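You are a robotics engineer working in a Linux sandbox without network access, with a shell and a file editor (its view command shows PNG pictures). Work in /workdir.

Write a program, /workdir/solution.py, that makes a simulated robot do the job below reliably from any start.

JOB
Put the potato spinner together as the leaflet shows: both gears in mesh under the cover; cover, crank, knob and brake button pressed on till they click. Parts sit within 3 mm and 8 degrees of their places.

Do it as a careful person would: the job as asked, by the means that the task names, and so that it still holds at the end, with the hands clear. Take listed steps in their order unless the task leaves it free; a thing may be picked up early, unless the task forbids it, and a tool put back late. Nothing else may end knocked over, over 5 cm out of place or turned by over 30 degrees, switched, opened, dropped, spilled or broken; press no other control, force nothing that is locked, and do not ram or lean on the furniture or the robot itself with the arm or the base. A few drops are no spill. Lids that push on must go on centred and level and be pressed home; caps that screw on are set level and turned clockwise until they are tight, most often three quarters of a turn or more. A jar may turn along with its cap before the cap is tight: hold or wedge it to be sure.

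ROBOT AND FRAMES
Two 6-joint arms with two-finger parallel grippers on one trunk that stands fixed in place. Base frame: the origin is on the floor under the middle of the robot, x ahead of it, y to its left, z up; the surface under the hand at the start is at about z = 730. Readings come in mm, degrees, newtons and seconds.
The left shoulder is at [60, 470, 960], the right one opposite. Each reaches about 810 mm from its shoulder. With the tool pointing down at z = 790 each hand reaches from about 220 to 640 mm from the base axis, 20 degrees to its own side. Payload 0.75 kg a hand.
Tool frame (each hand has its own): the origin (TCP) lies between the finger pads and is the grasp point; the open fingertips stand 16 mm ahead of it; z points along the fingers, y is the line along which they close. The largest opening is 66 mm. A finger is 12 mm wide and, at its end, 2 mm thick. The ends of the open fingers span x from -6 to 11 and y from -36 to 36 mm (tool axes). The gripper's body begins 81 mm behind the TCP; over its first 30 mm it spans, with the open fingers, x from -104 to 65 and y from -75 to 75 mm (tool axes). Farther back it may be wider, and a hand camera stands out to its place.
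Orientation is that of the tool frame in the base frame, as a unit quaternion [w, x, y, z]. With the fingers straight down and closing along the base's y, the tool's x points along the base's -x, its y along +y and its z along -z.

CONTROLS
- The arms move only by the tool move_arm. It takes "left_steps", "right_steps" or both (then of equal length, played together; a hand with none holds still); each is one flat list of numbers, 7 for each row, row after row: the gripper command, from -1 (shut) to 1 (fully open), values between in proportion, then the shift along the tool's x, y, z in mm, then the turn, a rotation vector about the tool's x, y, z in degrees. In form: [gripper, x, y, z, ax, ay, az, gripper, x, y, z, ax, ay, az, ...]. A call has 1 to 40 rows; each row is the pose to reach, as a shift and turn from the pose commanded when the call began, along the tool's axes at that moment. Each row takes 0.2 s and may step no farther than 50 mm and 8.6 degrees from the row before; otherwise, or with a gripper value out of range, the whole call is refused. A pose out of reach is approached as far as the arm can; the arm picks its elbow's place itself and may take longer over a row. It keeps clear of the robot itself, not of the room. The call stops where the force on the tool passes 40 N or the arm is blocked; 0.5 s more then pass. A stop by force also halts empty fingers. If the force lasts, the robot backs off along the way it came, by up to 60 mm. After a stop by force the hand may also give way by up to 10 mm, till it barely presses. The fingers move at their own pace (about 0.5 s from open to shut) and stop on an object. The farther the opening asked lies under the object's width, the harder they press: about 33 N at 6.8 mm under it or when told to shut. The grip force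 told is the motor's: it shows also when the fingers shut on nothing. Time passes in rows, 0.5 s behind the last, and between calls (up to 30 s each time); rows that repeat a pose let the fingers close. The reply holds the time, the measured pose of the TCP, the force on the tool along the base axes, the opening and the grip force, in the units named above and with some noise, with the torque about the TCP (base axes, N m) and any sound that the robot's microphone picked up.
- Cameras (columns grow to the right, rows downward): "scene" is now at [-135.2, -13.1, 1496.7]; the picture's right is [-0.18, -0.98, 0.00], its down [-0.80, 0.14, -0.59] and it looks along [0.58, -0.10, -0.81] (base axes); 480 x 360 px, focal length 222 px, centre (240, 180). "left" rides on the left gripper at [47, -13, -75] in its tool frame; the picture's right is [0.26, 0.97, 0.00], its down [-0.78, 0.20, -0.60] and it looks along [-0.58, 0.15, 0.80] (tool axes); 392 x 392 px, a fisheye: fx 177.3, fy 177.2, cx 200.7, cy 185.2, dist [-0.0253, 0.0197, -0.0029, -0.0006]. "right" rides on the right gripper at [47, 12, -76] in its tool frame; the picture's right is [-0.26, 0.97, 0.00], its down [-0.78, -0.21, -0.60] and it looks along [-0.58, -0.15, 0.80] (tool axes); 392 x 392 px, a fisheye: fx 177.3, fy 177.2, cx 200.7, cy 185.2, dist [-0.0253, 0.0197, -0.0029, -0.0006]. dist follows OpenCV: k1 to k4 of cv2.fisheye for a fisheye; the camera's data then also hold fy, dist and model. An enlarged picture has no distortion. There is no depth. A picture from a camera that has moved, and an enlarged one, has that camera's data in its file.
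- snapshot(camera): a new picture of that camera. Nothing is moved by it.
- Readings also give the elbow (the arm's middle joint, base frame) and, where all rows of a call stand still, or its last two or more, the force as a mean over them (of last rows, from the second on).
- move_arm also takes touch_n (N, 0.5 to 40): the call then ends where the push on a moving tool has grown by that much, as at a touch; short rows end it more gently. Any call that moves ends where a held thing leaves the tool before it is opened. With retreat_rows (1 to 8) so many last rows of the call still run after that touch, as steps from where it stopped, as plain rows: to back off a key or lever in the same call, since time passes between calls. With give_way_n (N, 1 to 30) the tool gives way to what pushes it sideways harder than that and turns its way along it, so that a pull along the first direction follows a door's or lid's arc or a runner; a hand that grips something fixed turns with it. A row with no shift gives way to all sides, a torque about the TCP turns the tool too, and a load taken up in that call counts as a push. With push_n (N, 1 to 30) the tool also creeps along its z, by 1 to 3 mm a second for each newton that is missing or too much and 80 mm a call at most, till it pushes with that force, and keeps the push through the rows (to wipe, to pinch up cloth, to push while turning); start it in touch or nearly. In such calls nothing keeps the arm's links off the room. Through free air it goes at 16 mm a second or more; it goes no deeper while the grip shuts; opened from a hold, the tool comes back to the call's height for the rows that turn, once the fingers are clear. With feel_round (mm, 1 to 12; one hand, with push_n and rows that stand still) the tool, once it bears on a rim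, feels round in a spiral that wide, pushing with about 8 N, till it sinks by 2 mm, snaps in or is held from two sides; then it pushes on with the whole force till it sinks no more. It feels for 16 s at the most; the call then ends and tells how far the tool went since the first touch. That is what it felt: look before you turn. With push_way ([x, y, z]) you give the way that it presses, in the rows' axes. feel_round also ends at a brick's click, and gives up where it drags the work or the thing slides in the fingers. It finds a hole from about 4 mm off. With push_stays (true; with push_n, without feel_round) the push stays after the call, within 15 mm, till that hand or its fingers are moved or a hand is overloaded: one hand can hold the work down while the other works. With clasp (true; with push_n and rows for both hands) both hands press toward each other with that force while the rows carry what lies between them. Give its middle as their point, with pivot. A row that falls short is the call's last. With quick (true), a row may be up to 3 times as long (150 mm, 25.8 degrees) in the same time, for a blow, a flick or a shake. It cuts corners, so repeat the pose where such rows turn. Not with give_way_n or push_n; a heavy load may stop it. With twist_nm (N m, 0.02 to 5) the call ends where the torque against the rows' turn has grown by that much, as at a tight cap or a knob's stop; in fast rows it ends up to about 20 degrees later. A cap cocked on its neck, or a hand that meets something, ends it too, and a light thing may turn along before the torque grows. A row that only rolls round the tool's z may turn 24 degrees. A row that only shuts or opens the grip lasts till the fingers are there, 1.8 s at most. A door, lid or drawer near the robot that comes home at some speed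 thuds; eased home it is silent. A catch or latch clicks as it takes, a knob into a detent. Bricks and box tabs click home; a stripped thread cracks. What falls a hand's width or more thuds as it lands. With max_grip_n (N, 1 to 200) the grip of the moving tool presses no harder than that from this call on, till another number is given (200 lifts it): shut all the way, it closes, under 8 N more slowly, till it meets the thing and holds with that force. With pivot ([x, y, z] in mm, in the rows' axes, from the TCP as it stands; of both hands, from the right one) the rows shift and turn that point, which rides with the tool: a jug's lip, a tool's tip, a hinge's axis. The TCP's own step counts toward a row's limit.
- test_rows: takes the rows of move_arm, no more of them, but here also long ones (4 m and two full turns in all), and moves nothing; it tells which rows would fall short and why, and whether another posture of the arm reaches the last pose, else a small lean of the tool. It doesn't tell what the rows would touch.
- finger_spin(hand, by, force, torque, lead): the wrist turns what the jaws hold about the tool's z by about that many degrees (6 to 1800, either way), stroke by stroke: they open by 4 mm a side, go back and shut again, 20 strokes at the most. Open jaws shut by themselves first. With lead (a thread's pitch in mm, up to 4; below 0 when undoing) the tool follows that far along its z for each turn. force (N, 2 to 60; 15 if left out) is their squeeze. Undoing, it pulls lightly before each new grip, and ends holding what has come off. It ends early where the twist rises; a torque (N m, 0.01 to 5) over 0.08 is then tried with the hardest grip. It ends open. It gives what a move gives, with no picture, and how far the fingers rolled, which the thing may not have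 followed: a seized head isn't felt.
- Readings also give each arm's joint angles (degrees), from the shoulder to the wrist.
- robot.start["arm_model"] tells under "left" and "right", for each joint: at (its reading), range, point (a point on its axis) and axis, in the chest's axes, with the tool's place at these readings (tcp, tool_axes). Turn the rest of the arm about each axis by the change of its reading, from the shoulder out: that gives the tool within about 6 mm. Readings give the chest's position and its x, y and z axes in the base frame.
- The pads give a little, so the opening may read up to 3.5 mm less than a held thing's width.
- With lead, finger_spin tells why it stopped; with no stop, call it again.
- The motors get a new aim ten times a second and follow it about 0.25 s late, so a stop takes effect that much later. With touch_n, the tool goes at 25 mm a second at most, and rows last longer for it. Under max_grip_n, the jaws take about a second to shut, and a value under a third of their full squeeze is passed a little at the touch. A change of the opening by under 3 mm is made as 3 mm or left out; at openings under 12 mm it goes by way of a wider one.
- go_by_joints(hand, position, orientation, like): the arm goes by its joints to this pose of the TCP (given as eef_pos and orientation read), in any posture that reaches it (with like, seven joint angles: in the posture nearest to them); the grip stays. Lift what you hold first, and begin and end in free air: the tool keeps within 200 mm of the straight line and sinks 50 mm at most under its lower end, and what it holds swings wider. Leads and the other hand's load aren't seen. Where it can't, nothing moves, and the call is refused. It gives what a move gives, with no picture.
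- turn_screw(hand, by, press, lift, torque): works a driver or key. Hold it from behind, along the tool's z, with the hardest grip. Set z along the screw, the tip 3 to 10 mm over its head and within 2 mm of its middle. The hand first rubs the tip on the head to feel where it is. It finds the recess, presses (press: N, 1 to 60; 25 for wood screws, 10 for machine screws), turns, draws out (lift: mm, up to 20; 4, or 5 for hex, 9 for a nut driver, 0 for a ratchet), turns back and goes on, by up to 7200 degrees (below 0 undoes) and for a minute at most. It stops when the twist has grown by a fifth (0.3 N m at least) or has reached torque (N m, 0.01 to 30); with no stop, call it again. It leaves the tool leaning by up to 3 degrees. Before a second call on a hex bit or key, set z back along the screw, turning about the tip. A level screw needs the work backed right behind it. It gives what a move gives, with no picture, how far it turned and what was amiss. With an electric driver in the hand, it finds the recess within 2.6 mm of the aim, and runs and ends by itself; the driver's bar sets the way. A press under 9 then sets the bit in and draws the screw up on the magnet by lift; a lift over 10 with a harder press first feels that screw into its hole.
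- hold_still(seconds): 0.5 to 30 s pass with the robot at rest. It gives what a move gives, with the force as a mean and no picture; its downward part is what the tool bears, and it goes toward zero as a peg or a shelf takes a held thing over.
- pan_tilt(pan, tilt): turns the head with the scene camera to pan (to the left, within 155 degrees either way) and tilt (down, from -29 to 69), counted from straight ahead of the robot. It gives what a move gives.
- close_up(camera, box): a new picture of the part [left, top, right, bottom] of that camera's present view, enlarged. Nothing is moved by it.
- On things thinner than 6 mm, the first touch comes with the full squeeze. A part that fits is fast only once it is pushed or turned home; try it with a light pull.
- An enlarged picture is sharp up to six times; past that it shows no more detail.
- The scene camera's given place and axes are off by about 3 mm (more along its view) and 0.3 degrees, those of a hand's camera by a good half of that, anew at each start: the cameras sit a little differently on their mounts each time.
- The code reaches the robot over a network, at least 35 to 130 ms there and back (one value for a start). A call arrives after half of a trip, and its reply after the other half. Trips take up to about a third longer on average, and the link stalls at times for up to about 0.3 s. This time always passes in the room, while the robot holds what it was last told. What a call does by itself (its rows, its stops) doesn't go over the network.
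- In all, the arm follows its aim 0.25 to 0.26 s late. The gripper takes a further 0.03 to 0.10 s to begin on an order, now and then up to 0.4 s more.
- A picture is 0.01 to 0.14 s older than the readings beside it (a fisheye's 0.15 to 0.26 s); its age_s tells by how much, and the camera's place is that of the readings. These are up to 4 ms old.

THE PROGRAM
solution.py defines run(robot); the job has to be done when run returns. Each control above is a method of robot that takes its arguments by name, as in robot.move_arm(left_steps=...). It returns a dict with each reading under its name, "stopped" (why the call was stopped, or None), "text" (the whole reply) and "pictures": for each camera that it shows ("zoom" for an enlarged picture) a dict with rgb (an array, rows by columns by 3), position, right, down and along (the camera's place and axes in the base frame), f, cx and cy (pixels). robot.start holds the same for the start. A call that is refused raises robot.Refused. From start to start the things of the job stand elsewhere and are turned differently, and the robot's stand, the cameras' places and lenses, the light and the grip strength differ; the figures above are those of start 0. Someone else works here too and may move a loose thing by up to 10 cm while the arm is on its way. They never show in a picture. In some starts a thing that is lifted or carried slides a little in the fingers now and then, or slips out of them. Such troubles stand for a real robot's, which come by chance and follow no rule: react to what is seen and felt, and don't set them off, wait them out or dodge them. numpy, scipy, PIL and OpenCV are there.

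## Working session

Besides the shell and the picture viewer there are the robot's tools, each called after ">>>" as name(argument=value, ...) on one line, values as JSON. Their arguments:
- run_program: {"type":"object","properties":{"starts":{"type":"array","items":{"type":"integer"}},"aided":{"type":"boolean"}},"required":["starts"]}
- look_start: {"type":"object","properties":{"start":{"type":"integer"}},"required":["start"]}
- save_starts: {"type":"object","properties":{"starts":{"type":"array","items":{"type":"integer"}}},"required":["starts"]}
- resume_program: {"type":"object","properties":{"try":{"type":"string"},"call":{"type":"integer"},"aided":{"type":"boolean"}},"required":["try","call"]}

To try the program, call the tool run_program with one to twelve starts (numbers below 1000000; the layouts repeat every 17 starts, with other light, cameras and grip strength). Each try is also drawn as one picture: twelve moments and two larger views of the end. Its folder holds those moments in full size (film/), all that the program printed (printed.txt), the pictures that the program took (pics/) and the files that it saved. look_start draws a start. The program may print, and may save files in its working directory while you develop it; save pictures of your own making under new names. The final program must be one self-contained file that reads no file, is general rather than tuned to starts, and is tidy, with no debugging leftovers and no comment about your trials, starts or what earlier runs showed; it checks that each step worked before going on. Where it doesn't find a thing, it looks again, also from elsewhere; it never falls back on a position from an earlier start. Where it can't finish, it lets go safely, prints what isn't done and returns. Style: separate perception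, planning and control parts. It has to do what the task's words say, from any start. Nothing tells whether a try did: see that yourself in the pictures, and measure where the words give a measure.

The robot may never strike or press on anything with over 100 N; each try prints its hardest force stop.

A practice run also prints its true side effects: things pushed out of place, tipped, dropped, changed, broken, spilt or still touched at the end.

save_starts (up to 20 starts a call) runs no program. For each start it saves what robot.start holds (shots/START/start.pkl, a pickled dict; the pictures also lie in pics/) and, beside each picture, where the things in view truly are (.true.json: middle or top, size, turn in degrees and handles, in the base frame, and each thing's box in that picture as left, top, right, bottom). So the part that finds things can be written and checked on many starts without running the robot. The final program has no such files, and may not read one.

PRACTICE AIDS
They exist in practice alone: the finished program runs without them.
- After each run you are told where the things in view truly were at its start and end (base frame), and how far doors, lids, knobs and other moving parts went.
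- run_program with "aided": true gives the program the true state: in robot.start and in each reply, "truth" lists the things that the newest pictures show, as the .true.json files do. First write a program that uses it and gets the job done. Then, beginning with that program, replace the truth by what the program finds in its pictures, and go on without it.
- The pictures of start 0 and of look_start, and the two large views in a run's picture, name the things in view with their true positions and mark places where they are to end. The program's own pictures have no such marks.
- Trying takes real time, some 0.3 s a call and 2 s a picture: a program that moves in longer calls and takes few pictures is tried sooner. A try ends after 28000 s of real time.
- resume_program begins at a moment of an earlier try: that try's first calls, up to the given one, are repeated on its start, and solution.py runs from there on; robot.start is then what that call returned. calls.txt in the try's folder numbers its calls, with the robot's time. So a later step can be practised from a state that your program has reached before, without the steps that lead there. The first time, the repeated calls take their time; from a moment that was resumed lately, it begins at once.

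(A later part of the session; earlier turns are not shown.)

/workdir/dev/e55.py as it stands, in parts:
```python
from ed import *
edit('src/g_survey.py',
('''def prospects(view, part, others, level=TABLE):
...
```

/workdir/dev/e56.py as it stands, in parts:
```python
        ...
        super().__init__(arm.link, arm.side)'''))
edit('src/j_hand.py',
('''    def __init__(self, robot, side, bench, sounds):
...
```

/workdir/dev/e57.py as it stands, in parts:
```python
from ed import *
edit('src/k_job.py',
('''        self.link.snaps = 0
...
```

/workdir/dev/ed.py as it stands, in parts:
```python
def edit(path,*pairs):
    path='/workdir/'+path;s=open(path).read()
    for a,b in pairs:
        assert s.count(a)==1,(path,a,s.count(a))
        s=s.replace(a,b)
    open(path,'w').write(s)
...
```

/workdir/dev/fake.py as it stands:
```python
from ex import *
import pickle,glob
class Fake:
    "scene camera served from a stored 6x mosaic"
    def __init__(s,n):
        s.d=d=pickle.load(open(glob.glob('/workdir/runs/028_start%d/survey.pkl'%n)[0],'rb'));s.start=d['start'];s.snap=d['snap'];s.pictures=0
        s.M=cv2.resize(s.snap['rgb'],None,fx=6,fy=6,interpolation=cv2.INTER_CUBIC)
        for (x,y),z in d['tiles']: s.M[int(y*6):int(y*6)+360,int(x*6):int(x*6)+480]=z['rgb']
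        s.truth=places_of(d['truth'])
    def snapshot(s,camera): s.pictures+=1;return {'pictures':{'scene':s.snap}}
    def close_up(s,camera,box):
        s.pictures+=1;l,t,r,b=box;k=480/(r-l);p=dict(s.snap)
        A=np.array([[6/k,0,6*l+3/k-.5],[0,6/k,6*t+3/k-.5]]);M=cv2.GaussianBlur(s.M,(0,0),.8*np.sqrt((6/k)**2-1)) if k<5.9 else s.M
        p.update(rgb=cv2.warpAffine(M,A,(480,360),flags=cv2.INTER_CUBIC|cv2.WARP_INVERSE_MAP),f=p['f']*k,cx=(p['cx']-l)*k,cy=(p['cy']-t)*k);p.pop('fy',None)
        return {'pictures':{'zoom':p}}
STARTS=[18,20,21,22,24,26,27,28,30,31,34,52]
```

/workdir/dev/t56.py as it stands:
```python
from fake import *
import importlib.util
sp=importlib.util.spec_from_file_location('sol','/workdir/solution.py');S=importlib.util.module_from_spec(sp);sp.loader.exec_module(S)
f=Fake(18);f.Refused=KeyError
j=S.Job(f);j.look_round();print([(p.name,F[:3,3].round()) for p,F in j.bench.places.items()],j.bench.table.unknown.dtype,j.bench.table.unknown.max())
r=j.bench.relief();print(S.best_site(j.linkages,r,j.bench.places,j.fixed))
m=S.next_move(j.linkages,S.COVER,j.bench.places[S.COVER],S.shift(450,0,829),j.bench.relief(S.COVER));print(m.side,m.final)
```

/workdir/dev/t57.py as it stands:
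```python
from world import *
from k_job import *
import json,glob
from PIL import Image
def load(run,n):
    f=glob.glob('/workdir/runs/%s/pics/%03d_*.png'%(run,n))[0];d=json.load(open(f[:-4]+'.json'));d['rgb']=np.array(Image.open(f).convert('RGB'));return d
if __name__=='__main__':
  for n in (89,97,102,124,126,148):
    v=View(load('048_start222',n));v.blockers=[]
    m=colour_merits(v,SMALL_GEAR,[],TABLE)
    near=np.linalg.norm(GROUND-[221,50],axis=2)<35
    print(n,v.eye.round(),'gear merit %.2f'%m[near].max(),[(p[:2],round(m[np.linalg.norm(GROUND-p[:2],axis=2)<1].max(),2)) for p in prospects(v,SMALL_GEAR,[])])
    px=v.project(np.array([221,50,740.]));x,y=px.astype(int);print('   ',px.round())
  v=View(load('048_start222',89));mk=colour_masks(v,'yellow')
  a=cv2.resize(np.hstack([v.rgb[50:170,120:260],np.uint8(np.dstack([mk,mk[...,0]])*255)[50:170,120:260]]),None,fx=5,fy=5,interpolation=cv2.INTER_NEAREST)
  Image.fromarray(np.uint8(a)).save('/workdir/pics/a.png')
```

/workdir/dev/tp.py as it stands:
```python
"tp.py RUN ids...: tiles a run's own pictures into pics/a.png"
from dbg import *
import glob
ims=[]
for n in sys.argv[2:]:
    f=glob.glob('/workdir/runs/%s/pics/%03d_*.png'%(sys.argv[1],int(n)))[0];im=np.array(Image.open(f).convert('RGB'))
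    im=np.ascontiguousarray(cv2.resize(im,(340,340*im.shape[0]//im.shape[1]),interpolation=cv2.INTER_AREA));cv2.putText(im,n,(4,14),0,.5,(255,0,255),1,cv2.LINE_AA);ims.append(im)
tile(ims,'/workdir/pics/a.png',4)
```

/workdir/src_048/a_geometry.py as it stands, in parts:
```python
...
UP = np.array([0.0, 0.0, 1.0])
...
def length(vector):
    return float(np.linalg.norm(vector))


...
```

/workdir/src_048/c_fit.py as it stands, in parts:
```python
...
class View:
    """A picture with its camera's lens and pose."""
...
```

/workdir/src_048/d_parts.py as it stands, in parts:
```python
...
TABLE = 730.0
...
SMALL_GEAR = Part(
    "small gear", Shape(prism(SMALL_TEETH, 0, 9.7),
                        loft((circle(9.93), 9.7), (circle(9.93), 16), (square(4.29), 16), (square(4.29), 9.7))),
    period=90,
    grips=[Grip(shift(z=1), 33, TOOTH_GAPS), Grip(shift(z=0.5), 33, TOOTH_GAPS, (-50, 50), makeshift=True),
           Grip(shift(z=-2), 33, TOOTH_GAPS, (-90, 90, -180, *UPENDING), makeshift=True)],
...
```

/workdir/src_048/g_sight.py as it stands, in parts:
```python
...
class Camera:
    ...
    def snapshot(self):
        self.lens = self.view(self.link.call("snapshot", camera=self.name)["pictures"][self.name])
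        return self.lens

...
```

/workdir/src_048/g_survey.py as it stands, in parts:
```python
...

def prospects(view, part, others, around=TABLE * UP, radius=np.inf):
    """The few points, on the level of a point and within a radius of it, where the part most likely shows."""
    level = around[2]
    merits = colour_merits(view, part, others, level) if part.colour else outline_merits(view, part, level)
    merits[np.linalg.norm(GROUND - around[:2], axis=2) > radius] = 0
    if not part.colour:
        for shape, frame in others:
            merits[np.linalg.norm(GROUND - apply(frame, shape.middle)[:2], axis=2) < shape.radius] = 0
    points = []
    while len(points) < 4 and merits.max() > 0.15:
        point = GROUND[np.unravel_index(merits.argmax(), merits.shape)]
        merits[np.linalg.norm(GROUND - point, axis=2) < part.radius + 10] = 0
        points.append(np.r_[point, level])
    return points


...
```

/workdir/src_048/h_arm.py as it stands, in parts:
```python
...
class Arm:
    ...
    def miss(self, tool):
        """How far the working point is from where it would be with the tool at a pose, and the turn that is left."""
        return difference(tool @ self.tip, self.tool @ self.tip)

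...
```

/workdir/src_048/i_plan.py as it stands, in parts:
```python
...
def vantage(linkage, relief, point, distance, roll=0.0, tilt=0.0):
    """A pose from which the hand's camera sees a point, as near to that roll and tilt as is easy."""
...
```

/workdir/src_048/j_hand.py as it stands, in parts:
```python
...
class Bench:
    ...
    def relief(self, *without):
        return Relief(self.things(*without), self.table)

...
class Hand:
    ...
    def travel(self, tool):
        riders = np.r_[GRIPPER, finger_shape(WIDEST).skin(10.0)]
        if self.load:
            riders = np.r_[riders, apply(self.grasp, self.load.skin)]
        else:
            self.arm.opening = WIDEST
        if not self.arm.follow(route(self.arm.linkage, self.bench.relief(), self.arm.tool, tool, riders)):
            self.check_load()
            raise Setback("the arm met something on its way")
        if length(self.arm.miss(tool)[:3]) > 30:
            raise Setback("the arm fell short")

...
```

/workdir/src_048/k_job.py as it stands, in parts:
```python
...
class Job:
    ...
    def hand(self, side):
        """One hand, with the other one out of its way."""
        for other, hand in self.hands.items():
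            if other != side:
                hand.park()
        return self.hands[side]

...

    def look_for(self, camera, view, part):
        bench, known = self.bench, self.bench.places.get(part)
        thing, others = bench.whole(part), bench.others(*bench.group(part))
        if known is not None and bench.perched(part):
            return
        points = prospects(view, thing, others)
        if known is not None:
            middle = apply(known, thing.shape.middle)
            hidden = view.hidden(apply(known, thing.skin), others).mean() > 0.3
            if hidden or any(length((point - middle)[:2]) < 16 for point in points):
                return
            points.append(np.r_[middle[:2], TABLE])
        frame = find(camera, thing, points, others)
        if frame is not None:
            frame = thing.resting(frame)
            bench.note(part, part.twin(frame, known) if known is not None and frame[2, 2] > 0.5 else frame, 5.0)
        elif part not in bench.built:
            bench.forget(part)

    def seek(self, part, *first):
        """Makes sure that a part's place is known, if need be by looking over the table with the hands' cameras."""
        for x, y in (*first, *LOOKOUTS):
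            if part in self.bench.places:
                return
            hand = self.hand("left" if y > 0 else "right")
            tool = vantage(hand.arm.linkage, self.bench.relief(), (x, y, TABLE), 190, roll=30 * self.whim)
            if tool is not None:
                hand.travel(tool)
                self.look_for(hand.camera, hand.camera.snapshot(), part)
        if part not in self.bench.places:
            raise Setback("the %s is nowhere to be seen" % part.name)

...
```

```bash
cd /workdir/dev; cat > e59.py <<'EOF'
from ed import *
edit('src/k_job.py',
('''    def look_for(self, camera, view, part):
''','''    def look_for(self, camera, view, part, around=TABLE * UP, radius=np.inf):
'''),
('points = prospects(view, thing, others)','points = prospects(view, thing, others, around, radius)'),
('''            hand = self.hand("left" if y > 0 else "right")
            tool = vantage(hand.arm.linkage, self.bench.relief(), (x, y, TABLE), 190, roll=30 * self.whim)
''','''            hand, point = self.hand("left" if y > 0 else "right"), np.array([x, y, TABLE])
            tool = vantage(hand.arm.linkage, self.bench.relief(), point, 190, roll=30 * self.whim)
'''),
('self.look_for(hand.camera, hand.camera.snapshot(), part)','self.look_for(hand.camera, hand.camera.snapshot(), part, point, 250)'))
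edit('src/g_survey.py',('def prospects(view, part, others, around=TABLE * UP, radius=np.inf):','def prospects(view, part, others, around, radius):'))
edit('src/j_hand.py',('''        if length(self.arm.miss(tool)[:3]) > 30:
            raise''','''        if length(self.arm.miss(tool)[:3]) > 45:
            raise'''))
EOF
python e59.py; cat > t59.py <<'EOF'
from t57 import *
for n,a in ((82,(270,300)),(89,(270,90)),(97,(270,-90)),(148,(270,90))):
    v=View(load('048_start222',n));v.blockers=[]
    print(n,[p[:2] for p in prospects(v,SMALL_GEAR,[],np.r_[a,TABLE],250)])
EOF
python t59.py; cd ..; cat src/c_fit.py
```

```text
82 [array([297., 507.])]
89 [array([198.,  51.])]
97 [array([ 333., -294.]), array([ 417., -291.]), array([ 360., -303.])]
148 [array([204.,  51.]), array([387.,   6.])]
from b_shapes import *
import copy
# ============================================================================
# Perception: pictures, and fitting shapes to their edges
# ============================================================================

PIXEL_CENTRE = 0.5
FAINT_EDGE = 4.0  # a step in tone that is as likely grain as an edge


def tones_of(rgb):
    return cv2.GaussianBlur(np.sqrt(rgb.astype(np.float32) + 6) * 20, (0, 0), 0.7)


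class View:
    """A picture with its camera's lens and pose."""

    def __init__(self, picture, frame=None):
        self.rgb = np.ascontiguousarray(picture["rgb"], np.uint8)
        self.focal = np.array([picture["f"], picture.get("fy", picture["f"])], float)
        self.centre = np.array([picture["cx"], picture["cy"]], float)
        self.distortion = picture.get("dist") if picture.get("model") == "fisheye" else None
        self.size = np.array(self.rgb.shape[1::-1])
        self.frame = camera_frame(picture) if frame is None else frame
        self.tones, self.maps, self.blockers = tones_of(self.rgb), None, []

    @property
    def eye(self):
        return self.frame[:3, 3]

    def scale_at(self, point):
        """Pixels for each mm."""
        return self.focal[0] / length(point - self.eye)

    def shrunk(self, factor):
        small = copy.copy(self)
        small.size = np.round(self.size * factor).astype(int)
        small.focal, small.centre = self.focal * small.size / self.size, self.centre * small.size / self.size
        small.rgb = cv2.resize(self.rgb, tuple(small.size), interpolation=cv2.INTER_AREA)
        small.tones, small.maps = tones_of(small.rgb), None
        return small

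    def _bend(self, angle):
        k = self.distortion
        return angle * (1 + angle ** 2 * (k[0] + angle ** 2 * (k[1] + angle ** 2 * (k[2] + angle ** 2 * k[3]))))

    def project(self, points):
        local = (np.asarray(points, float) - self.eye) @ self.frame[:3, :3]
        if self.distortion is None:
            flat = local[..., :2] / np.maximum(local[..., 2:], 1e-3)
        else:
            radius = np.linalg.norm(local[..., :2], axis=-1, keepdims=True) + 1e-9
            flat = local[..., :2] / radius * self._bend(np.minimum(np.arctan2(radius, local[..., 2:]), 1.5))
        return flat * self.focal + self.centre - PIXEL_CENTRE

    def rays(self, pixels):
        flat = (np.asarray(pixels, float) + PIXEL_CENTRE - self.centre) / self.focal
        if self.distortion is None:
            depth = np.ones_like(flat[..., :1])
        else:
            radius = np.linalg.norm(flat, axis=-1, keepdims=True) + 1e-9
            angle = radius.copy()
            for _ in range(6):
                angle += radius - self._bend(np.minimum(angle, 1.5))
            flat, depth = flat / radius * np.sin(angle), np.cos(angle)
        return unit(np.concatenate([flat, depth], axis=-1)) @ self.frame[:3, :3].T

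    def on_level(self, pixels, height):
        rays = self.rays(pixels)
        return self.eye + rays * (height - self.eye[2]) / np.minimum(rays[..., 2:], -1e-3)

    def shows(self, pixels, margin=3):
        inside = np.all((pixels > margin) & (pixels < self.size - 1 - margin), axis=-1)
        if self.distortion is not None:
            inside &= np.linalg.norm(pixels - self.centre, axis=-1) < self.focal[0] - margin
        return inside

    def hidden(self, points, things=()):
        """Which points lie behind the view's own blockers or behind these things, pairs of a shape and its pose."""
        hidden = np.zeros(len(points), bool)
        for shape, frame in [*things, *self.blockers]:
            into = inverse(frame)
            hidden |= shape.hides(apply(into, self.eye), apply(into, points))
        return hidden

    def box_for(self, corners):
        """The box of pixels that spans two corners of the undistorted picture, whose focal length is 1."""
        box = corners.copy()
        for _ in range(30):
            grid = np.stack(np.meshgrid(*np.linspace(*box, 9).T), axis=-1).reshape(-1, 2)
            rays = self.rays(grid * self.focal + self.centre - PIXEL_CENTRE) @ self.frame[:3, :3]
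            flat = rays[:, :2] / np.maximum(rays[:, 2:], 0.3)
            box += (corners - [flat.min(axis=0), flat.max(axis=0)]) / (1 + np.sum(np.abs(corners).max(axis=0) ** 2))
        return np.clip(box * self.focal + self.centre, 0, self.size)

    def sample(self, image, pixels):
        pixels = np.asarray(pixels, np.float32)
        return cv2.remap(image, pixels[..., 0], pixels[..., 1], cv2.INTER_LINEAR, borderMode=cv2.BORDER_REPLICATE)


def camera_frame(picture):
    axes = np.column_stack([picture["right"], picture["down"], picture["along"]])
    return pose(picture["position"], Rotation.from_matrix(axes).as_matrix())


class Contour:
    """The visible contour of a shape at a pose, as points with their normals in a view."""

    def __init__(self, view, shape, frame, others=(), spacing=3.0, most=700):
        eye = apply(inverse(frame), view.eye)
        points, tangents = shape.contour(eye, spacing / view.focal[0])
        keep = np.flatnonzero(view.shows(view.project(apply(frame, points))))
        self.stride = 1 + len(keep) // (2 * most)
        keep = keep[::self.stride]
        keep = keep[~shape.hides(eye, points[keep])]
        in_sight = ~view.hidden(apply(frame, points[keep]), others)
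        keep, self.share = keep[in_sight], in_sight.sum() / max(1, len(keep))
        self.keep = keep  # dev
        self.view, self.points = view, points[keep]
        self.pixels = view.project(apply(frame, self.points))
        self.along = unit(view.project(apply(frame, self.points + 0.05 * tangents[keep])) - self.pixels)
        self.normals = np.c_[self.along[:, 1], -self.along[:, 0]]

    def find_edges(self, reach, kept=4):
        """Looks along each normal for the strongest steps in colour."""
        offsets = np.arange(-reach - 1, reach + 1.01, 0.5)
        line = self.pixels[:, None] + offsets[None, :, None] * self.normals[:, None]
        profile = sum(self.view.sample(self.view.tones, line + side * self.along[:, None])
                      for side in (-1.2, 0, 1.2)) / 3
        slope = np.linalg.norm(profile[:, 2:] - profile[:, :-2], axis=2)
        before, middle, after = slope[:, :-2], slope[:, 1:-1], slope[:, 2:]
        peaks = np.where((middle >= before) & (middle > after), middle, 0)
        best = np.argsort(-peaks, axis=1)[:, :kept]
        before, middle, after, peaks = (np.take_along_axis(a, best, 1) for a in (before, middle, after, peaks))
        self.offsets = offsets[2:-2][best] + 0.25 * (before - after) / np.minimum(before - 2 * middle + after, -1e-6)
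        sure = peaks ** 3 / (peaks ** 3 + FAINT_EDGE ** 3)
        self.strength = sure * np.sqrt(peaks / (peaks.max(1, keepdims=True) + 1e-6))

    def moved(self, frame):
        """How far the points lie along their normals when the shape is at another pose."""
        return np.sum((self.view.project(apply(frame, self.points)) - self.pixels) * self.normals, axis=1)

    def match(self, frame, sigma):
        """For each point, its distance from the edges near it and how surely they are its own."""
        misses = self.offsets - self.moved(frame)[:, None]
        odds = self.strength * np.exp(-0.5 * (misses / sigma) ** 2)
        total = odds.sum(axis=1)
        return (odds * misses).sum(axis=1) / (total + 1e-9), total / (total + 0.15)

    def gradient(self, frame):
        base = self.moved(frame)
        return np.column_stack([(self.moved(nudged(frame, step)) - base) * 100 for step in np.eye(6) / 100])


def leeway(across, along, tilt, spin, axis=UP):
    """The information matrix of a pose that is known to so many mm and degrees about an axis."""
    on_axis = np.outer(axis, axis)
    matrix = np.zeros((6, 6))
    matrix[:3, :3] = (np.eye(3) - on_axis) / across ** 2 + on_axis / along ** 2
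    matrix[3:, 3:] = (np.eye(3) - on_axis) / tilt ** 2 + on_axis / spin ** 2
    return matrix


class Fit:
    """The pose of a shape that best explains the edges in a view, starting from a guess."""

    def __init__(self, view, shape, guess, prior, others=(), reach=8.0, expected=None):
        self.view, self.frame, self.information = view, guess, prior
        self.score, self.count, self.share = 0.0, 0, 0.0
        expected = guess if expected is None else expected
        stages = [reach / 2 ** k for k in range(4) if reach / 2 ** k > 3] + [3.0, 2.5]
        for stage in stages:
            contour = Contour(view, shape, self.frame, others)
            if len(contour.points) < 8:
                return
            contour.find_edges(np.ceil(stage))
            gradient = contour.gradient(self.frame)
            for sigma in np.geomspace(stage / 2, stage / 4, 5):
                miss, trust = contour.match(self.frame, sigma)
                weight = trust / (sigma ** 2 * max(1.0, len(trust) / 40))
                self.information = prior + gradient.T @ (gradient * weight[:, None])
                step = np.linalg.solve(self.information,
                                       gradient.T @ (weight * miss) + prior @ difference(expected, self.frame))
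                self.frame = nudged(self.frame, step)
        self.score, self.count, self.share = float(trust.mean()), len(trust) * contour.stride, contour.share

    @property
    def evidence(self):
        """By how much the contour that lies on edges outweighs the one that does not."""
        return self.count * (self.score - 0.5)


def edge_maps(view, directions=8):
    """For each direction of the normal, how surely each pixel lies on or next to such an edge."""
    if view.maps is None:
        dx, dy = (cv2.Sobel(view.tones, cv2.CV_32F, *order, scale=1 / 8) for order in ((1, 0), (0, 1)))
        view.maps = []
        for angle in np.arange(directions) * np.pi / directions:
            across = np.linalg.norm(dx * np.cos(angle) + dy * np.sin(angle), axis=2)
            along = np.linalg.norm(dy * np.cos(angle) - dx * np.sin(angle), axis=2)
            slope = np.maximum(across - 1.5 * along, 0)
            sure = slope ** 2 / (slope ** 2 + FAINT_EDGE ** 2)
            view.maps.append(cv2.GaussianBlur(sure, (0, 0), 1.2) - 0.7 * cv2.GaussianBlur(sure, (0, 0), 6))
        view.maps = np.array(view.maps, np.float32)
    return view.maps


def edge_kinds(contour, maps):
    angles = np.arctan2(contour.normals[:, 1], contour.normals[:, 0])
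    return np.round(angles / np.pi * len(maps)).astype(int) % len(maps)


def rate(view, shape, frame, guesses, others=()):
    """How well the contour that the shape has at one pose lies on edges at each of many poses near it."""
    contour, maps = Contour(view, shape, frame, others, 2.5, most=80), edge_maps(view)
    pixels = view.project(contour.points @ np.swapaxes(guesses[:, :3, :3], 1, 2) + guesses[:, None, :3, 3])
    columns, rows = np.moveaxis(np.clip(np.round(pixels).astype(int), 0, view.size - 1), -1, 0)
    return maps[edge_kinds(contour, maps), rows, columns].sum(axis=1) / max(1, len(contour.points))


def slide(view, shape, frame, radius, others):
    """Slides the shape's contour over the picture. Returns the best score and the pixel shift that gives it."""
    contour = Contour(view, shape, frame, others, 2.5, most=200)
    if len(contour.points) < 8:
        return 0.0, np.zeros(2)
    maps, radius = edge_maps(view), int(radius)
    padded = np.pad(maps, ((0, 0), (radius, radius), (radius, radius)))
    kinds = edge_kinds(contour, maps)
    total = np.zeros((2 * radius + 1, 2 * radius + 1), np.float32)
    for kind, (column, row) in zip(kinds, np.round(contour.pixels).astype(int)):
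        total += padded[kind, row:row + 2 * radius + 1, column:column + 2 * radius + 1]
    row, column = np.unravel_index(total.argmax(), total.shape)
    return float(total.max() / len(kinds)), np.array([column - radius, row - radius], float)
```

```bash
cd /workdir/dev; ls ../runs/048_start222/pics | grep png | sort -n | awk -F_ '$1>=148 && $1<200' | tr '\n' ' '; python tp.py 048_start222 148 149 $(ls ../runs/048_start222/pics | grep png | sort -n | awk -F_ '$1>149 && $1<200{print $1}' | head -6)
```

```text
148_left.png 149_zoom.png 152_zoom.png 160_zoom.png 178_zoom.png 183_zoom.png 
```

View /workdir/pics/a.png

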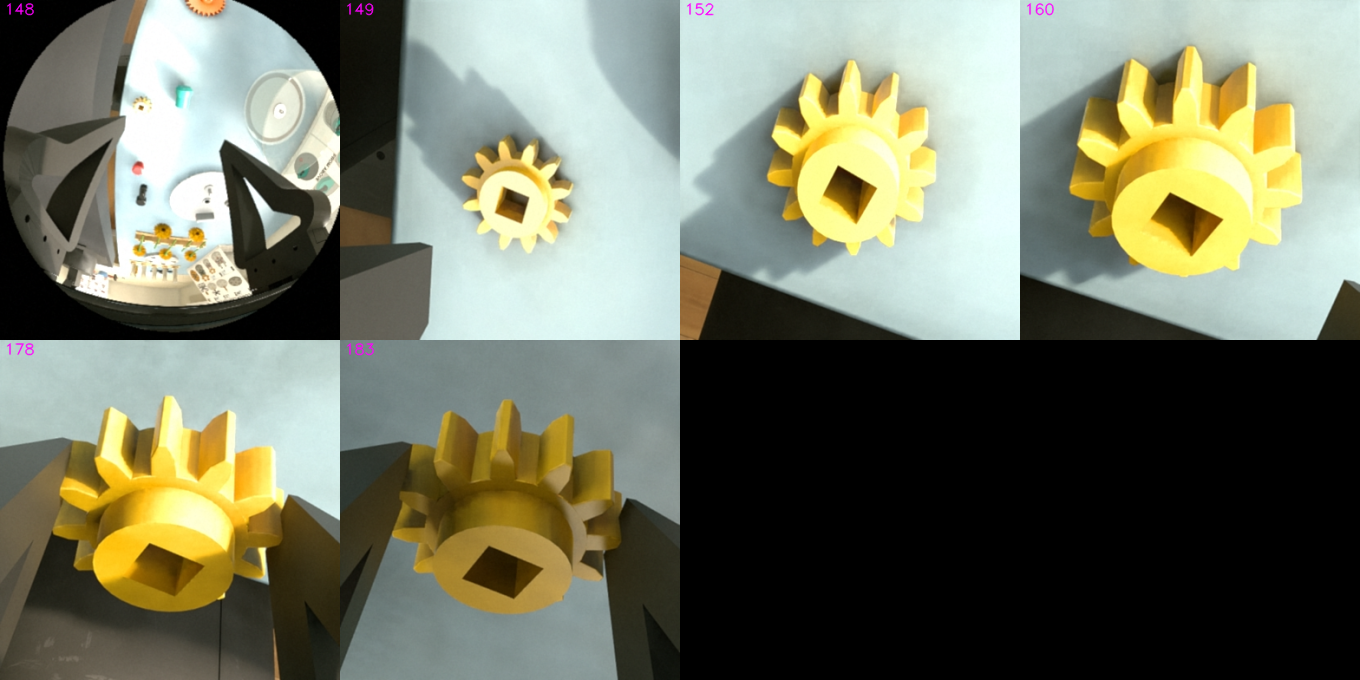

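```bash
cd /workdir; python dev/build.py; python dev/lint.py | grep -v ^unused; python -c "import solution"; grep -n "prospects(" solution.py; (cd dev; python t56.py); cp solution.py dev/final_049.py
```

```text
undefined self top
attrs never read []
long [] False 2054
866:def prospects(view, part, others, around, radius):
1782:        points = prospects(view, thing, others, around, radius)
1813:        points = [point for level in levels for point in prospects(view, part, bench.others(), level, LID.radius)]
[('lid', array([ 420., -134.,  743.])), ('basket', array([471., 395., 730.])), ('bowl', array([473., 133., 730.])), ('cover', array([251., 425., 730.])), ('large gear', array([273., 269., 730.])), ('knob', array([290.,  74., 741.])), ('brake button', array([240., -71., 730.])), ('crank', array([ 257., -181.,  730.]))] float32 1010.0
[340.  70. 730.]
left False
```

>>> run_program(starts=[224,225,226,227,228,229,230,231,232,233,238,239], aided=false)

```text
start 224: the program ran to its end; ended at 1343 s after 1048 calls; force stops 0; side effects: none; picture: runs/049_start224/film.png
truly, at the start (base frame, mm): spinner bowl middle [452.0, 112.0, 777.0], turned 102.0 degrees; spinner basket middle [487.0, 378.0, 782.0], turned 125.0 degrees; spinner lid middle [462.0, -144.0, 749.0], turned -96.0 degrees; small gear middle [247.0, -98.0, 738.0], turned -44.0 degrees; large gear middle [273.0, 96.0, 747.0], turned 93.0 degrees; gear cover middle [231.0, 267.0, 742.0], turned 86.0 degrees; spinner crank middle [310.0, -76.0, 744.0], turned 109.0 degrees; crank knob middle [321.0, -231.0, 743.0], turned -9.0 degrees; brake button middle [306.0, 246.0, 742.0], turned 177.0 degrees; yellow silk gerbera middle [335.0, -412.0, 759.0], turned 106.0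 degrees; yellow silk gerbera middle [445.0, -412.0, 759.0], turned 106.0 degrees; spinner leaflet middle [715.0, 68.0, 863.0], turned -91.0 degrees
truly, at the end (base frame, mm): spinner bowl middle [352.0, 51.0, 777.0], turned 82.0 degrees; spinner basket middle [352.0, 51.0, 793.0], turned 149.0 degrees; spinner lid middle [353.0, 50.0, 835.0], turned 59.0 degrees; gear cover middle [369.0, 76.0, 841.0], turned 60.0 degrees; spinner crank middle [387.0, 108.0, 868.0], turned 60.0 degrees; crank knob middle [400.0, 130.0, 882.0], turned 177.0 degrees; brake button middle [399.0, 7.0, 841.0], turned -17.0 degrees; yellow silk gerbera middle [280.0, -472.0, 759.0], turned -74.0 degrees; yellow silk gerbera middle [390.0, -472.0, 759.0], turned -74.0 degrees; wooden flower rest middle [390.0, -442.0, 746.0], turned -90.0 degrees; yellow silk gerbera middle [335.0, -412.0, 759.0], turned 106.0 degrees; yellow silk gerbera middle [500.0, -472.0, 759.0], turned -74.0 degrees; yellow silk gerbera middle [445.0, -412.0, 759.0], turned 106.0 degrees; marble foot middle [400.0, -685.0, 745.0], turned 0.0 degrees; glass flower tube middle [330.0, -828.0, 785.0], turned -90.0 degrees; glass flower tube middle [270.0, -828.0, 785.0], turned -90.0 degrees
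Setback: the cover is nowhere to be seen.
The spinner is together.

start 225: the program ran to its end; ended at 1190 s after 942 calls; force stops 0; side effects: none; picture: runs/049_start225/film.png
truly, at the start (base frame, mm): spinner bowl middle [449.0, -75.0, 777.0], turned -64.0 degrees; spinner basket middle [463.0, 185.0, 782.0], turned -162.0 degrees; spinner lid middle [435.0, -322.0, 749.0], turned 178.0 degrees; small gear middle [273.0, -161.0, 738.0], turned 72.0 degrees; large gear middle [269.0, 7.0, 747.0], turned -157.0 degrees; gear cover middle [271.0, 213.0, 742.0], turned 167.0 degrees; spinner crank middle [287.0, -270.0, 744.0], turned 127.0 degrees; crank knob middle [243.0, -68.0, 743.0], turned 174.0 degrees; brake button middle [270.0, -347.0, 742.0], turned 46.0 degrees; yellow silk gerbera middle [335.0, -562.0, 759.0], turned 106.0 degrees; yellow silk gerbera middle [445.0, -562.0, 759.0], turned 106.0 degrees; spinner leaflet middle [705.0, -9.0, 863.0], turned -91.0 degrees; wooden flower rest middle [390.0, -592.0, 746.0], turned -90.0 degrees; yellow silk gerbera middle [280.0, -622.0, 759.0], turned -74.0 degrees
truly, at the end (base frame, mm): spinner bowl middle [412.0, -20.0, 777.0], turned -53.0 degrees; spinner basket middle [412.0, -20.0, 793.0], turned -82.0 degrees; spinner lid middle [412.0, -20.0, 835.0], turned -80.0 degrees; small gear middle [412.0, -20.0, 840.0], turned 98.0 degrees; large gear middle [420.0, -65.0, 849.0], turned -80.0 degrees; gear cover middle [418.0, -49.0, 841.0], turned -82.0 degrees; spinner crank middle [423.0, -86.0, 868.0], turned -80.0 degrees; crank knob middle [427.0, -111.0, 882.0], turned -108.0 degrees; brake button middle [349.0, -18.0, 841.0], turned -57.0 degrees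; yellow silk gerbera middle [335.0, -562.0, 759.0], turned 106.0 degrees; yellow silk gerbera middle [445.0, -562.0, 759.0], turned 106.0 degrees; wooden flower rest middle [390.0, -592.0, 746.0], turned -90.0 degrees; yellow silk gerbera middle [280.0, -622.0, 759.0], turned -74.0 degrees; yellow silk gerbera middle [390.0, -622.0, 759.0], turned -74.0 degrees; yellow silk gerbera middle [500.0, -622.0, 759.0], turned -74.0 degrees
Setback: the small gear is not where it was.
The spinner is together.

start 226: the program ran to its end; ended at 1248 s after 955 calls; force stops 0; side effects: none; picture: runs/049_start226/film.png
truly, at the start (base frame, mm): spinner bowl middle [596.0, 103.0, 777.0], turned -89.0 degrees; spinner basket middle [615.0, 367.0, 782.0], turned -10.0 degrees; spinner lid middle [654.0, -156.0, 749.0], turned -90.0 degrees; small gear middle [414.0, -150.0, 738.0], turned 76.0 degrees; large gear middle [406.0, 105.0, 747.0], turned 157.0 degrees; gear cover middle [454.0, 336.0, 742.0], turned 100.0 degrees; spinner crank middle [490.0, -65.0, 744.0], turned -153.0 degrees; crank knob middle [510.0, -258.0, 743.0], turned -93.0 degrees; brake button middle [497.0, -162.0, 742.0], turned -177.0 degrees; yellow silk gerbera middle [485.0, -412.0, 759.0], turned 106.0 degrees
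truly, at the end (base frame, mm): spinner bowl middle [443.0, 7.0, 777.0], turned -151.0 degrees; spinner basket middle [444.0, 8.0, 793.0], turned -91.0 degrees; spinner lid middle [444.0, 9.0, 835.0], turned -90.0 degrees; large gear middle [444.0, -37.0, 849.0], turned 179.0 degrees; gear cover middle [445.0, -22.0, 841.0], turned -92.0 degrees; spinner crank middle [444.0, -59.0, 868.0], turned -91.0 degrees; crank knob middle [443.0, -84.0, 882.0], turned 168.0 degrees; brake button middle [382.0, 21.0, 841.0], turned 146.0 degrees; yellow silk gerbera middle [430.0, -472.0, 759.0], turned -74.0 degrees; yellow silk gerbera middle [485.0, -412.0, 759.0], turned 106.0 degrees; yellow silk gerbera middle [540.0, -472.0, 759.0], turned -74.0 degrees; wooden flower rest middle [540.0, -442.0, 746.0], turned -90.0 degrees; yellow silk gerbera middle [595.0, -412.0, 759.0], turned 106.0 degrees; marble foot middle [550.0, -685.0, 745.0], turned 0.0 degrees; yellow silk gerbera middle [650.0, -472.0, 759.0], turned -74.0 degrees; glass flower tube middle [420.0, -828.0, 785.0], turned -90.0 degrees
Setback: the small gear is not where it was.
The spinner is together.

start 227: the program ran to its end; ended at 1252 s after 1007 calls; force stops 0; side effects: none; picture: runs/049_start227/film.png
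truly, at the start (base frame, mm): spinner bowl middle [489.0, 73.0, 777.0], turned -88.0 degrees; spinner basket middle [503.0, 301.0, 782.0], turned -119.0 degrees; spinner lid middle [490.0, -191.0, 749.0], turned 1.0 degrees; small gear middle [346.0, 8.0, 738.0], turned 3.0 degrees; large gear middle [340.0, 145.0, 747.0], turned 82.0 degrees; gear cover middle [312.0, 270.0, 742.0], turned -73.0 degrees; spinner crank middle [339.0, -58.0, 744.0], turned 152.0 degrees; crank knob middle [342.0, -184.0, 743.0], turned -58.0 degrees; brake button middle [310.0, -270.0, 742.0], turned 133.0 degrees; yellow silk gerbera middle [385.0, -412.0, 759.0], turned 106.0 degrees; yellow silk gerbera middle [495.0, -412.0, 759.0], turned 106.0 degrees; wooden flower rest middle [440.0, -442.0, 746.0], turned -90.0 degrees; yellow silk gerbera middle [330.0, -472.0, 759.0], turned -74.0 degrees; yellow silk gerbera middle [440.0, -472.0, 759.0], turned -74.0 degrees
truly, at the end (base frame, mm): spinner bowl middle [353.0, -17.0, 777.0], turned -108.0 degrees; spinner basket middle [353.0, -17.0, 793.0], turned -101.0 degrees; spinner lid middle [354.0, -17.0, 835.0], turned 78.0 degrees; gear cover middle [360.0, 12.0, 841.0], turned 80.0 degrees; spinner crank middle [369.0, 49.0, 868.0], turned 76.0 degrees; crank knob middle [375.0, 74.0, 882.0], turned -165.0 degrees; brake button middle [412.0, -42.0, 841.0], turned 46.0 degrees; yellow silk gerbera middle [330.0, -472.0, 759.0], turned -74.0 degrees; yellow silk gerbera middle [440.0, -472.0, 759.0], turned -74.0 degrees; yellow silk gerbera middle [385.0, -412.0, 759.0], turned 106.0 degrees; wooden flower rest middle [440.0, -442.0, 746.0], turned -90.0 degrees; yellow silk gerbera middle [495.0, -412.0, 759.0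], turned 106.0 degrees; yellow silk gerbera middle [550.0, -472.0, 759.0], turned -74.0 degrees; marble foot middle [450.0, -685.0, 745.0], turned 0.0 degrees; glass flower tube middle [320.0, -828.0, 785.0], turned -90.0 degrees; glass flower tube middle [380.0, -828.0, 785.0], turned -90.0 degrees
The spinner is together.

start 228: the program ran to its end; ended at 1138 s after 946 calls; force stops 0; side effects: none; picture: runs/049_start228/film.png
truly, at the start (base frame, mm): spinner bowl middle [578.0, 76.0, 777.0], turned -86.0 degrees; spinner basket middle [573.0, 362.0, 782.0], turned -93.0 degrees; spinner lid middle [540.0, -177.0, 749.0], turned -168.0 degrees; small gear middle [569.0, 219.0, 738.0], turned 133.0 degrees; large gear middle [422.0, 133.0, 747.0], turned -178.0 degrees; gear cover middle [374.0, 268.0, 742.0], turned 130.0 degrees; spinner crank middle [334.0, -143.0, 744.0], turned -52.0 degrees; crank knob middle [348.0, 55.0, 743.0], turned -95.0 degrees; brake button middle [304.0, 166.0, 742.0], turned 21.0 degrees; yellow silk gerbera middle [435.0, -412.0, 759.0], turned 106.0 degrees; yellow silk gerbera middle [545.0, -412.0, 759.0], turned 106.0 degrees; wooden flower rest middle [490.0, -442.0, 746.0], turned -90.0 degrees
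truly, at the end (base frame, mm): spinner bowl middle [396.0, 13.0, 777.0], turned -167.0 degrees; spinner basket middle [397.0, 13.0, 793.0], turned -100.0 degrees; spinner lid middle [398.0, 13.0, 835.0], turned -100.0 degrees; gear cover middle [393.0, -16.0, 841.0], turned -101.0 degrees; spinner crank middle [386.0, -53.0, 868.0], turned -99.0 degrees; crank knob middle [382.0, -79.0, 882.0], turned 93.0 degrees; brake button middle [339.0, 36.0, 841.0], turned 7.0 degrees; yellow silk gerbera middle [380.0, -472.0, 759.0], turned -74.0 degrees; yellow silk gerbera middle [490.0, -472.0, 759.0], turned -74.0 degrees; yellow silk gerbera middle [435.0, -412.0, 759.0], turned 106.0 degrees; wooden flower rest middle [490.0, -442.0, 746.0], turned -90.0 degrees; yellow silk gerbera middle [545.0, -412.0, 759.0], turned 106.0 degrees; marble foot middle [500.0, -685.0, 745.0], turned 0.0 degrees; yellow silk gerbera middle [600.0, -472.0, 759.0], turned -74.0 degrees; glass flower tube middle [370.0, -828.0, 785.0], turned -90.0 degrees; glass flower tube middle [430.0, -828.0, 785.0], turned -90.0 degrees
The spinner is together.

start 229: the program ran to its end; ended at 1256 s after 970 calls; force stops 0; side effects: none; picture: runs/049_start229/film.png
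truly, at the start (base frame, mm): spinner bowl middle [505.0, 115.0, 777.0], turned -104.0 degrees; spinner basket middle [520.0, 369.0, 782.0], turned 6.0 degrees; spinner lid middle [596.0, -163.0, 749.0], turned -88.0 degrees; small gear middle [273.0, 110.0, 738.0], turned -77.0 degrees; large gear middle [304.0, 196.0, 747.0], turned -96.0 degrees; gear cover middle [324.0, 307.0, 742.0], turned 87.0 degrees; spinner crank middle [412.0, -183.0, 744.0], turned -66.0 degrees; crank knob middle [428.0, -37.0, 743.0], turned -75.0 degrees; brake button middle [298.0, 29.0, 742.0], turned 136.0 degrees; yellow silk gerbera middle [385.0, -412.0, 759.0], turned 106.0 degrees; yellow silk gerbera middle [495.0, -412.0, 759.0], turned 106.0 degrees; wooden flower rest middle [440.0, -442.0, 746.0], turned -90.0 degrees; yellow silk gerbera middle [330.0, -472.0, 759.0], turned -74.0 degrees; yellow silk gerbera middle [440.0, -472.0, 759.0], turned -74.0 degrees
truly, at the end (base frame, mm): spinner bowl middle [404.0, 1.0, 777.0], turned -115.0 degrees; spinner basket middle [405.0, 1.0, 793.0], turned -160.0 degrees; spinner lid middle [404.0, 2.0, 835.0], turned -69.0 degrees; large gear middle [421.0, -40.0, 849.0], turned 23.0 degrees; gear cover middle [416.0, -26.0, 841.0], turned -71.0 degrees; spinner crank middle [429.0, -60.0, 868.0], turned -67.0 degrees; crank knob middle [439.0, -84.0, 882.0], turned -82.0 degrees; brake button middle [342.0, -9.0, 840.0], turned 39.0 degrees; yellow silk gerbera middle [330.0, -472.0, 759.0], turned -74.0 degrees; yellow silk gerbera middle [440.0, -472.0, 759.0], turned -74.0 degrees; yellow silk gerbera middle [385.0, -412.0, 759.0], turned 106.0 degrees; wooden flower rest middle [440.0, -442.0, 746.0], turned -90.0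 degrees; yellow silk gerbera middle [495.0, -412.0, 759.0], turned 106.0 degrees; yellow silk gerbera middle [550.0, -472.0, 759.0], turned -74.0 degrees; marble foot middle [450.0, -685.0, 745.0], turned 0.0 degrees; glass flower tube middle [320.0, -828.0, 785.0], turned -90.0 degrees
The spinner is together.

start 230: the program ran to its end; ended at 1252 s after 944 calls; force stops 0; side effects: none; picture: runs/049_start230/film.png
truly, at the start (base frame, mm): spinner bowl middle [507.0, 53.0, 777.0], turned -19.0 degrees; spinner basket middle [542.0, 286.0, 782.0], turned -88.0 degrees; spinner lid middle [531.0, -196.0, 749.0], turned -91.0 degrees; small gear middle [314.0, -341.0, 738.0], turned -12.0 degrees; large gear middle [313.0, 159.0, 747.0], turned -49.0 degrees; gear cover middle [321.0, 302.0, 742.0], turned -151.0 degrees; spinner crank middle [340.0, -154.0, 744.0], turned -105.0 degrees; crank knob middle [348.0, 42.0, 743.0], turned 100.0 degrees; brake button middle [362.0, -277.0, 742.0], turned -96.0 degrees; yellow silk gerbera middle [385.0, -462.0, 759.0], turned 106.0 degrees; yellow silk gerbera middle [495.0, -462.0, 759.0], turned 106.0 degrees; spinner leaflet middle [767.0, 77.0, 863.0], turned -94.0 degrees
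truly, at the end (base frame, mm): spinner bowl middle [424.0, 5.0, 777.0], turned -100.0 degrees; spinner basket middle [424.0, 5.0, 793.0], turned 178.0 degrees; spinner lid middle [425.0, 6.0, 835.0], turned -2.0 degrees; gear cover middle [455.0, 4.0, 841.0], turned -1.0 degrees; spinner crank middle [492.0, 2.0, 868.0], turned -5.0 degrees; crank knob middle [518.0, 0.0, 882.0], turned 178.0 degrees; brake button middle [411.0, -56.0, 841.0], turned 129.0 degrees; yellow silk gerbera middle [330.0, -522.0, 759.0], turned -74.0 degrees; yellow silk gerbera middle [385.0, -462.0, 759.0], turned 106.0 degrees; yellow silk gerbera middle [440.0, -522.0, 759.0], turned -74.0 degrees; wooden flower rest middle [440.0, -492.0, 746.0], turned -90.0 degrees; yellow silk gerbera middle [495.0, -462.0, 759.0], turned 106.0 degrees; yellow silk gerbera middle [550.0, -522.0, 759.0], turned -74.0 degrees; marble foot middle [450.0, -735.0, 745.0], turned 0.0 degrees
The spinner is together.

start 231: the program ran to its end; ended at 1155 s after 954 calls; force stops 0; side effects: none; picture: runs/049_start231/film.png
truly, at the start (base frame, mm): spinner bowl middle [586.0, 109.0, 777.0], turned 85.0 degrees; spinner basket middle [566.0, 357.0, 782.0], turned 178.0 degrees; spinner lid middle [541.0, -123.0, 749.0], turned 93.0 degrees; small gear middle [342.0, -142.0, 738.0], turned -140.0 degrees; large gear middle [421.0, 239.0, 747.0], turned -109.0 degrees; gear cover middle [373.0, 375.0, 742.0], turned 136.0 degrees; spinner crank middle [438.0, 93.0, 744.0], turned -71.0 degrees; crank knob middle [379.0, 88.0, 743.0], turned 53.0 degrees; brake button middle [381.0, 19.0, 742.0], turned 7.0 degrees; yellow silk gerbera middle [435.0, -412.0, 759.0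], turned 106.0 degrees
truly, at the end (base frame, mm): spinner bowl middle [386.0, 29.0, 777.0], turned -17.0 degrees; spinner basket middle [387.0, 29.0, 793.0], turned 30.0 degrees; spinner lid middle [388.0, 28.0, 835.0], turned 120.0 degrees; gear cover middle [372.0, 55.0, 841.0], turned 120.0 degrees; spinner crank middle [353.0, 87.0, 868.0], turned 120.0 degrees; crank knob middle [341.0, 109.0, 882.0], turned 111.0 degrees; brake button middle [447.0, 49.0, 841.0], turned 6.0 degrees; yellow silk gerbera middle [380.0, -472.0, 759.0], turned -74.0 degrees; yellow silk gerbera middle [490.0, -472.0, 759.0], turned -74.0 degrees; yellow silk gerbera middle [435.0, -412.0, 759.0], turned 106.0 degrees; wooden flower rest middle [490.0, -442.0, 746.0], turned -90.0 degrees; yellow silk gerbera middle [545.0, -412.0, 759.0], turned 106.0 degrees; marble foot middle [500.0, -685.0, 745.0], turned 0.0 degrees; yellow silk gerbera middle [600.0, -472.0, 759.0], turned -74.0 degrees; glass flower tube middle [370.0, -828.0, 785.0], turned -90.0 degrees; glass flower tube middle [430.0, -828.0, 785.0], turned -90.0 degrees
The spinner is together.

start 232: the program ran to its end; ended at 1324 s after 1086 calls; force stops 0; side effects: none; picture: runs/049_start232/film.png
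truly, at the start (base frame, mm): spinner bowl middle [473.0, 71.0, 777.0], turned -92.0 degrees; spinner basket middle [515.0, 314.0, 782.0], turned -133.0 degrees; spinner lid middle [473.0, -141.0, 749.0], turned -92.0 degrees; small gear middle [321.0, -181.0, 738.0], turned 8.0 degrees; large gear middle [313.0, 114.0, 747.0], turned 143.0 degrees; gear cover middle [305.0, 332.0, 742.0], turned -44.0 degrees; spinner crank middle [298.0, -54.0, 744.0], turned 154.0 degrees; crank knob middle [328.0, -241.0, 743.0], turned 8.0 degrees; brake button middle [544.0, -338.0, 742.0], turned -100.0 degrees; yellow silk gerbera middle [385.0, -462.0, 759.0], turned 106.0 degrees; yellow silk gerbera middle [495.0, -462.0, 759.0], turned 106.0 degrees; wooden flower rest middle [440.0, -492.0, 746.0], turned -90.0 degrees; yellow silk gerbera middle [330.0, -522.0, 759.0], turned -74.0 degrees; yellow silk gerbera middle [440.0, -522.0, 759.0], turned -74.0 degrees
truly, at the end (base frame, mm): spinner bowl middle [347.0, 46.0, 777.0], turned -100.0 degrees; spinner basket middle [347.0, 47.0, 793.0], turned -138.0 degrees; spinner lid middle [347.0, 47.0, 835.0], turned 42.0 degrees; gear cover middle [370.0, 67.0, 841.0], turned 45.0 degrees; spinner crank middle [398.0, 92.0, 868.0], turned 39.0 degrees; crank knob middle [418.0, 108.0, 882.0], turned -163.0 degrees; brake button middle [380.0, -7.0, 841.0], turned -138.0 degrees; yellow silk gerbera middle [330.0, -522.0, 759.0], turned -74.0 degrees; yellow silk gerbera middle [385.0, -462.0, 759.0], turned 106.0 degrees; yellow silk gerbera middle [440.0, -522.0, 759.0], turned -74.0 degrees; wooden flower rest middle [440.0, -492.0, 746.0], turned -90.0 degrees; yellow silk gerbera middle [495.0, -462.0, 759.0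], turned 106.0 degrees; yellow silk gerbera middle [550.0, -522.0, 759.0], turned -74.0 degrees; marble foot middle [450.0, -735.0, 745.0], turned 0.0 degrees
Setback: the crank has fallen out of the fingers.
The spinner is together.

start 233: the program ran to its end; ended at 1237 s after 1008 calls; force stops 0; side effects: none; picture: runs/049_start233/film.png
truly, at the start (base frame, mm): spinner bowl middle [494.0, 43.0, 777.0], turned -16.0 degrees; spinner basket middle [541.0, 292.0, 782.0], turned -173.0 degrees; spinner lid middle [547.0, -232.0, 749.0], turned -11.0 degrees; small gear middle [250.0, 91.0, 738.0], turned 13.0 degrees; large gear middle [273.0, 229.0, 747.0], turned -75.0 degrees; gear cover middle [280.0, 346.0, 742.0], turned -150.0 degrees; spinner crank middle [316.0, -205.0, 744.0], turned 37.0 degrees; crank knob middle [316.0, 7.0, 743.0], turned -144.0 degrees; brake button middle [306.0, 114.0, 742.0], turned 27.0 degrees; yellow silk gerbera middle [385.0, -462.0, 759.0], turned 106.0 degrees; yellow silk gerbera middle [495.0, -462.0, 759.0], turned 106.0 degrees; wooden flower rest middle [440.0, -492.0, 746.0], turned -90.0 degrees
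truly, at the end (base frame, mm): spinner bowl middle [378.0, -33.0, 777.0], turned -93.0 degrees; spinner basket middle [379.0, -34.0, 793.0], turned 70.0 degrees; spinner lid middle [379.0, -34.0, 835.0], turned 162.0 degrees; gear cover middle [351.0, -25.0, 841.0], turned 160.0 degrees; spinner crank middle [315.0, -16.0, 868.0], turned 167.0 degrees; crank knob middle [290.0, -10.0, 882.0], turned 63.0 degrees; brake button middle [410.0, 21.0, 841.0], turned 14.0 degrees; yellow silk gerbera middle [330.0, -522.0, 759.0], turned -74.0 degrees; yellow silk gerbera middle [385.0, -462.0, 759.0], turned 106.0 degrees; yellow silk gerbera middle [440.0, -522.0, 759.0], turned -74.0 degrees; wooden flower rest middle [440.0, -492.0, 746.0], turned -90.0 degrees; yellow silk gerbera middle [495.0, -462.0, 759.0], turned 106.0 degrees; yellow silk gerbera middle [550.0, -522.0, 759.0], turned -74.0 degrees; marble foot middle [450.0, -735.0, 745.0], turned 0.0 degrees
The spinner is together.

start 238: the program ran to its end; ended at 1187 s after 973 calls; force stops 0; side effects: none; picture: runs/049_start238/film.png
truly, at the start (base frame, mm): spinner bowl middle [490.0, 43.0, 777.0], turned -91.0 degrees; spinner basket middle [523.0, 249.0, 782.0], turned 83.0 degrees; spinner lid middle [472.0, -266.0, 749.0], turned -7.0 degrees; small gear middle [261.0, -9.0, 738.0], turned 25.0 degrees; large gear middle [300.0, 86.0, 747.0], turned -168.0 degrees; gear cover middle [292.0, 228.0, 742.0], turned 146.0 degrees; spinner crank middle [327.0, -10.0, 744.0], turned 74.0 degrees; crank knob middle [297.0, -224.0, 743.0], turned 121.0 degrees; brake button middle [309.0, -133.0, 742.0], turned -158.0 degrees; yellow silk gerbera middle [335.0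, -512.0, 759.0], turned 106.0 degrees; yellow silk gerbera middle [445.0, -512.0, 759.0], turned 106.0 degrees
truly, at the end (base frame, mm): spinner bowl middle [447.0, -24.0, 777.0], turned -173.0 degrees; spinner basket middle [448.0, -23.0, 793.0], turned 110.0 degrees; spinner lid middle [449.0, -24.0, 835.0], turned 110.0 degrees; large gear middle [433.0, 19.0, 849.0], turned -162.0 degrees; gear cover middle [439.0, 5.0, 841.0], turned 113.0 degrees; spinner crank middle [426.0, 40.0, 868.0], turned 108.0 degrees; crank knob middle [418.0, 64.0, 882.0], turned -75.0 degrees; brake button middle [511.0, -14.0, 841.0], turned 139.0 degrees; yellow silk gerbera middle [335.0, -512.0, 759.0], turned 106.0 degrees; wooden flower rest middle [390.0, -542.0, 746.0], turned -90.0 degrees; yellow silk gerbera middle [445.0, -512.0, 759.0], turned 106.0 degrees; yellow silk gerbera middle [280.0, -572.0, 759.0], turned -74.0 degrees; yellow silk gerbera middle [390.0, -572.0, 759.0], turned -74.0 degrees; yellow silk gerbera middle [500.0, -572.0, 759.0], turned -74.0 degrees; marble foot middle [400.0, -785.0, 745.0], turned 0.0 degrees
The spinner is together.

start 239: the program ran to its end; ended at 1340 s after 1095 calls; force stops 0; side effects: none; picture: runs/049_start239/film.png
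truly, at the start (base frame, mm): spinner bowl middle [471.0, 127.0, 777.0], turned -173.0 degrees; spinner basket middle [466.0, 387.0, 782.0], turned -101.0 degrees; spinner lid middle [415.0, -139.0, 749.0], turned 107.0 degrees; small gear middle [221.0, 50.0, 738.0], turned 173.0 degrees; large gear middle [269.0, 260.0, 747.0], turned 61.0 degrees; gear cover middle [247.0, 430.0, 742.0], turned -96.0 degrees; spinner crank middle [254.0, -166.0, 744.0], turned 90.0 degrees; crank knob middle [282.0, 84.0, 743.0], turned -81.0 degrees; brake button middle [236.0, -77.0, 742.0], turned 115.0 degrees; yellow silk gerbera middle [335.0, -362.0, 759.0], turned 106.0 degrees; yellow silk gerbera middle [445.0, -362.0, 759.0], turned 106.0 degrees; spinner leaflet middle [691.0, 171.0, 863.0], turned -91.0 degrees
truly, at the end (base frame, mm): spinner bowl middle [426.0, 99.0, 777.0], turned 93.0 degrees; spinner basket middle [426.0, 99.0, 793.0], turned -150.0 degrees; spinner lid middle [427.0, 99.0, 835.0], turned 29.0 degrees; gear cover middle [453.0, 114.0, 841.0], turned 30.0 degrees; spinner crank middle [486.0, 131.0, 868.0], turned 27.0 degrees; crank knob middle [509.0, 142.0, 882.0], turned 56.0 degrees; brake button middle [447.0, 39.0, 841.0], turned 9.0 degrees; yellow silk gerbera middle [280.0, -422.0, 759.0], turned -74.0 degrees; yellow silk gerbera middle [390.0, -422.0, 759.0], turned -74.0 degrees; wooden flower rest middle [390.0, -392.0, 746.0], turned -90.0 degrees; yellow silk gerbera middle [500.0, -422.0, 759.0], turned -74.0 degrees; yellow silk gerbera middle [335.0, -362.0, 759.0], turned 106.0 degrees; marble foot middle [400.0, -635.0, 745.0], turned 0.0 degrees; yellow silk gerbera middle [445.0, -362.0, 759.0], turned 106.0 degrees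; glass flower tube middle [330.0, -778.0, 785.0], turned -90.0 degrees; glass flower tube middle [270.0, -778.0, 785.0], turned -90.0 degrees
Setback: the bowl is not where it was.
The spinner is together.
```

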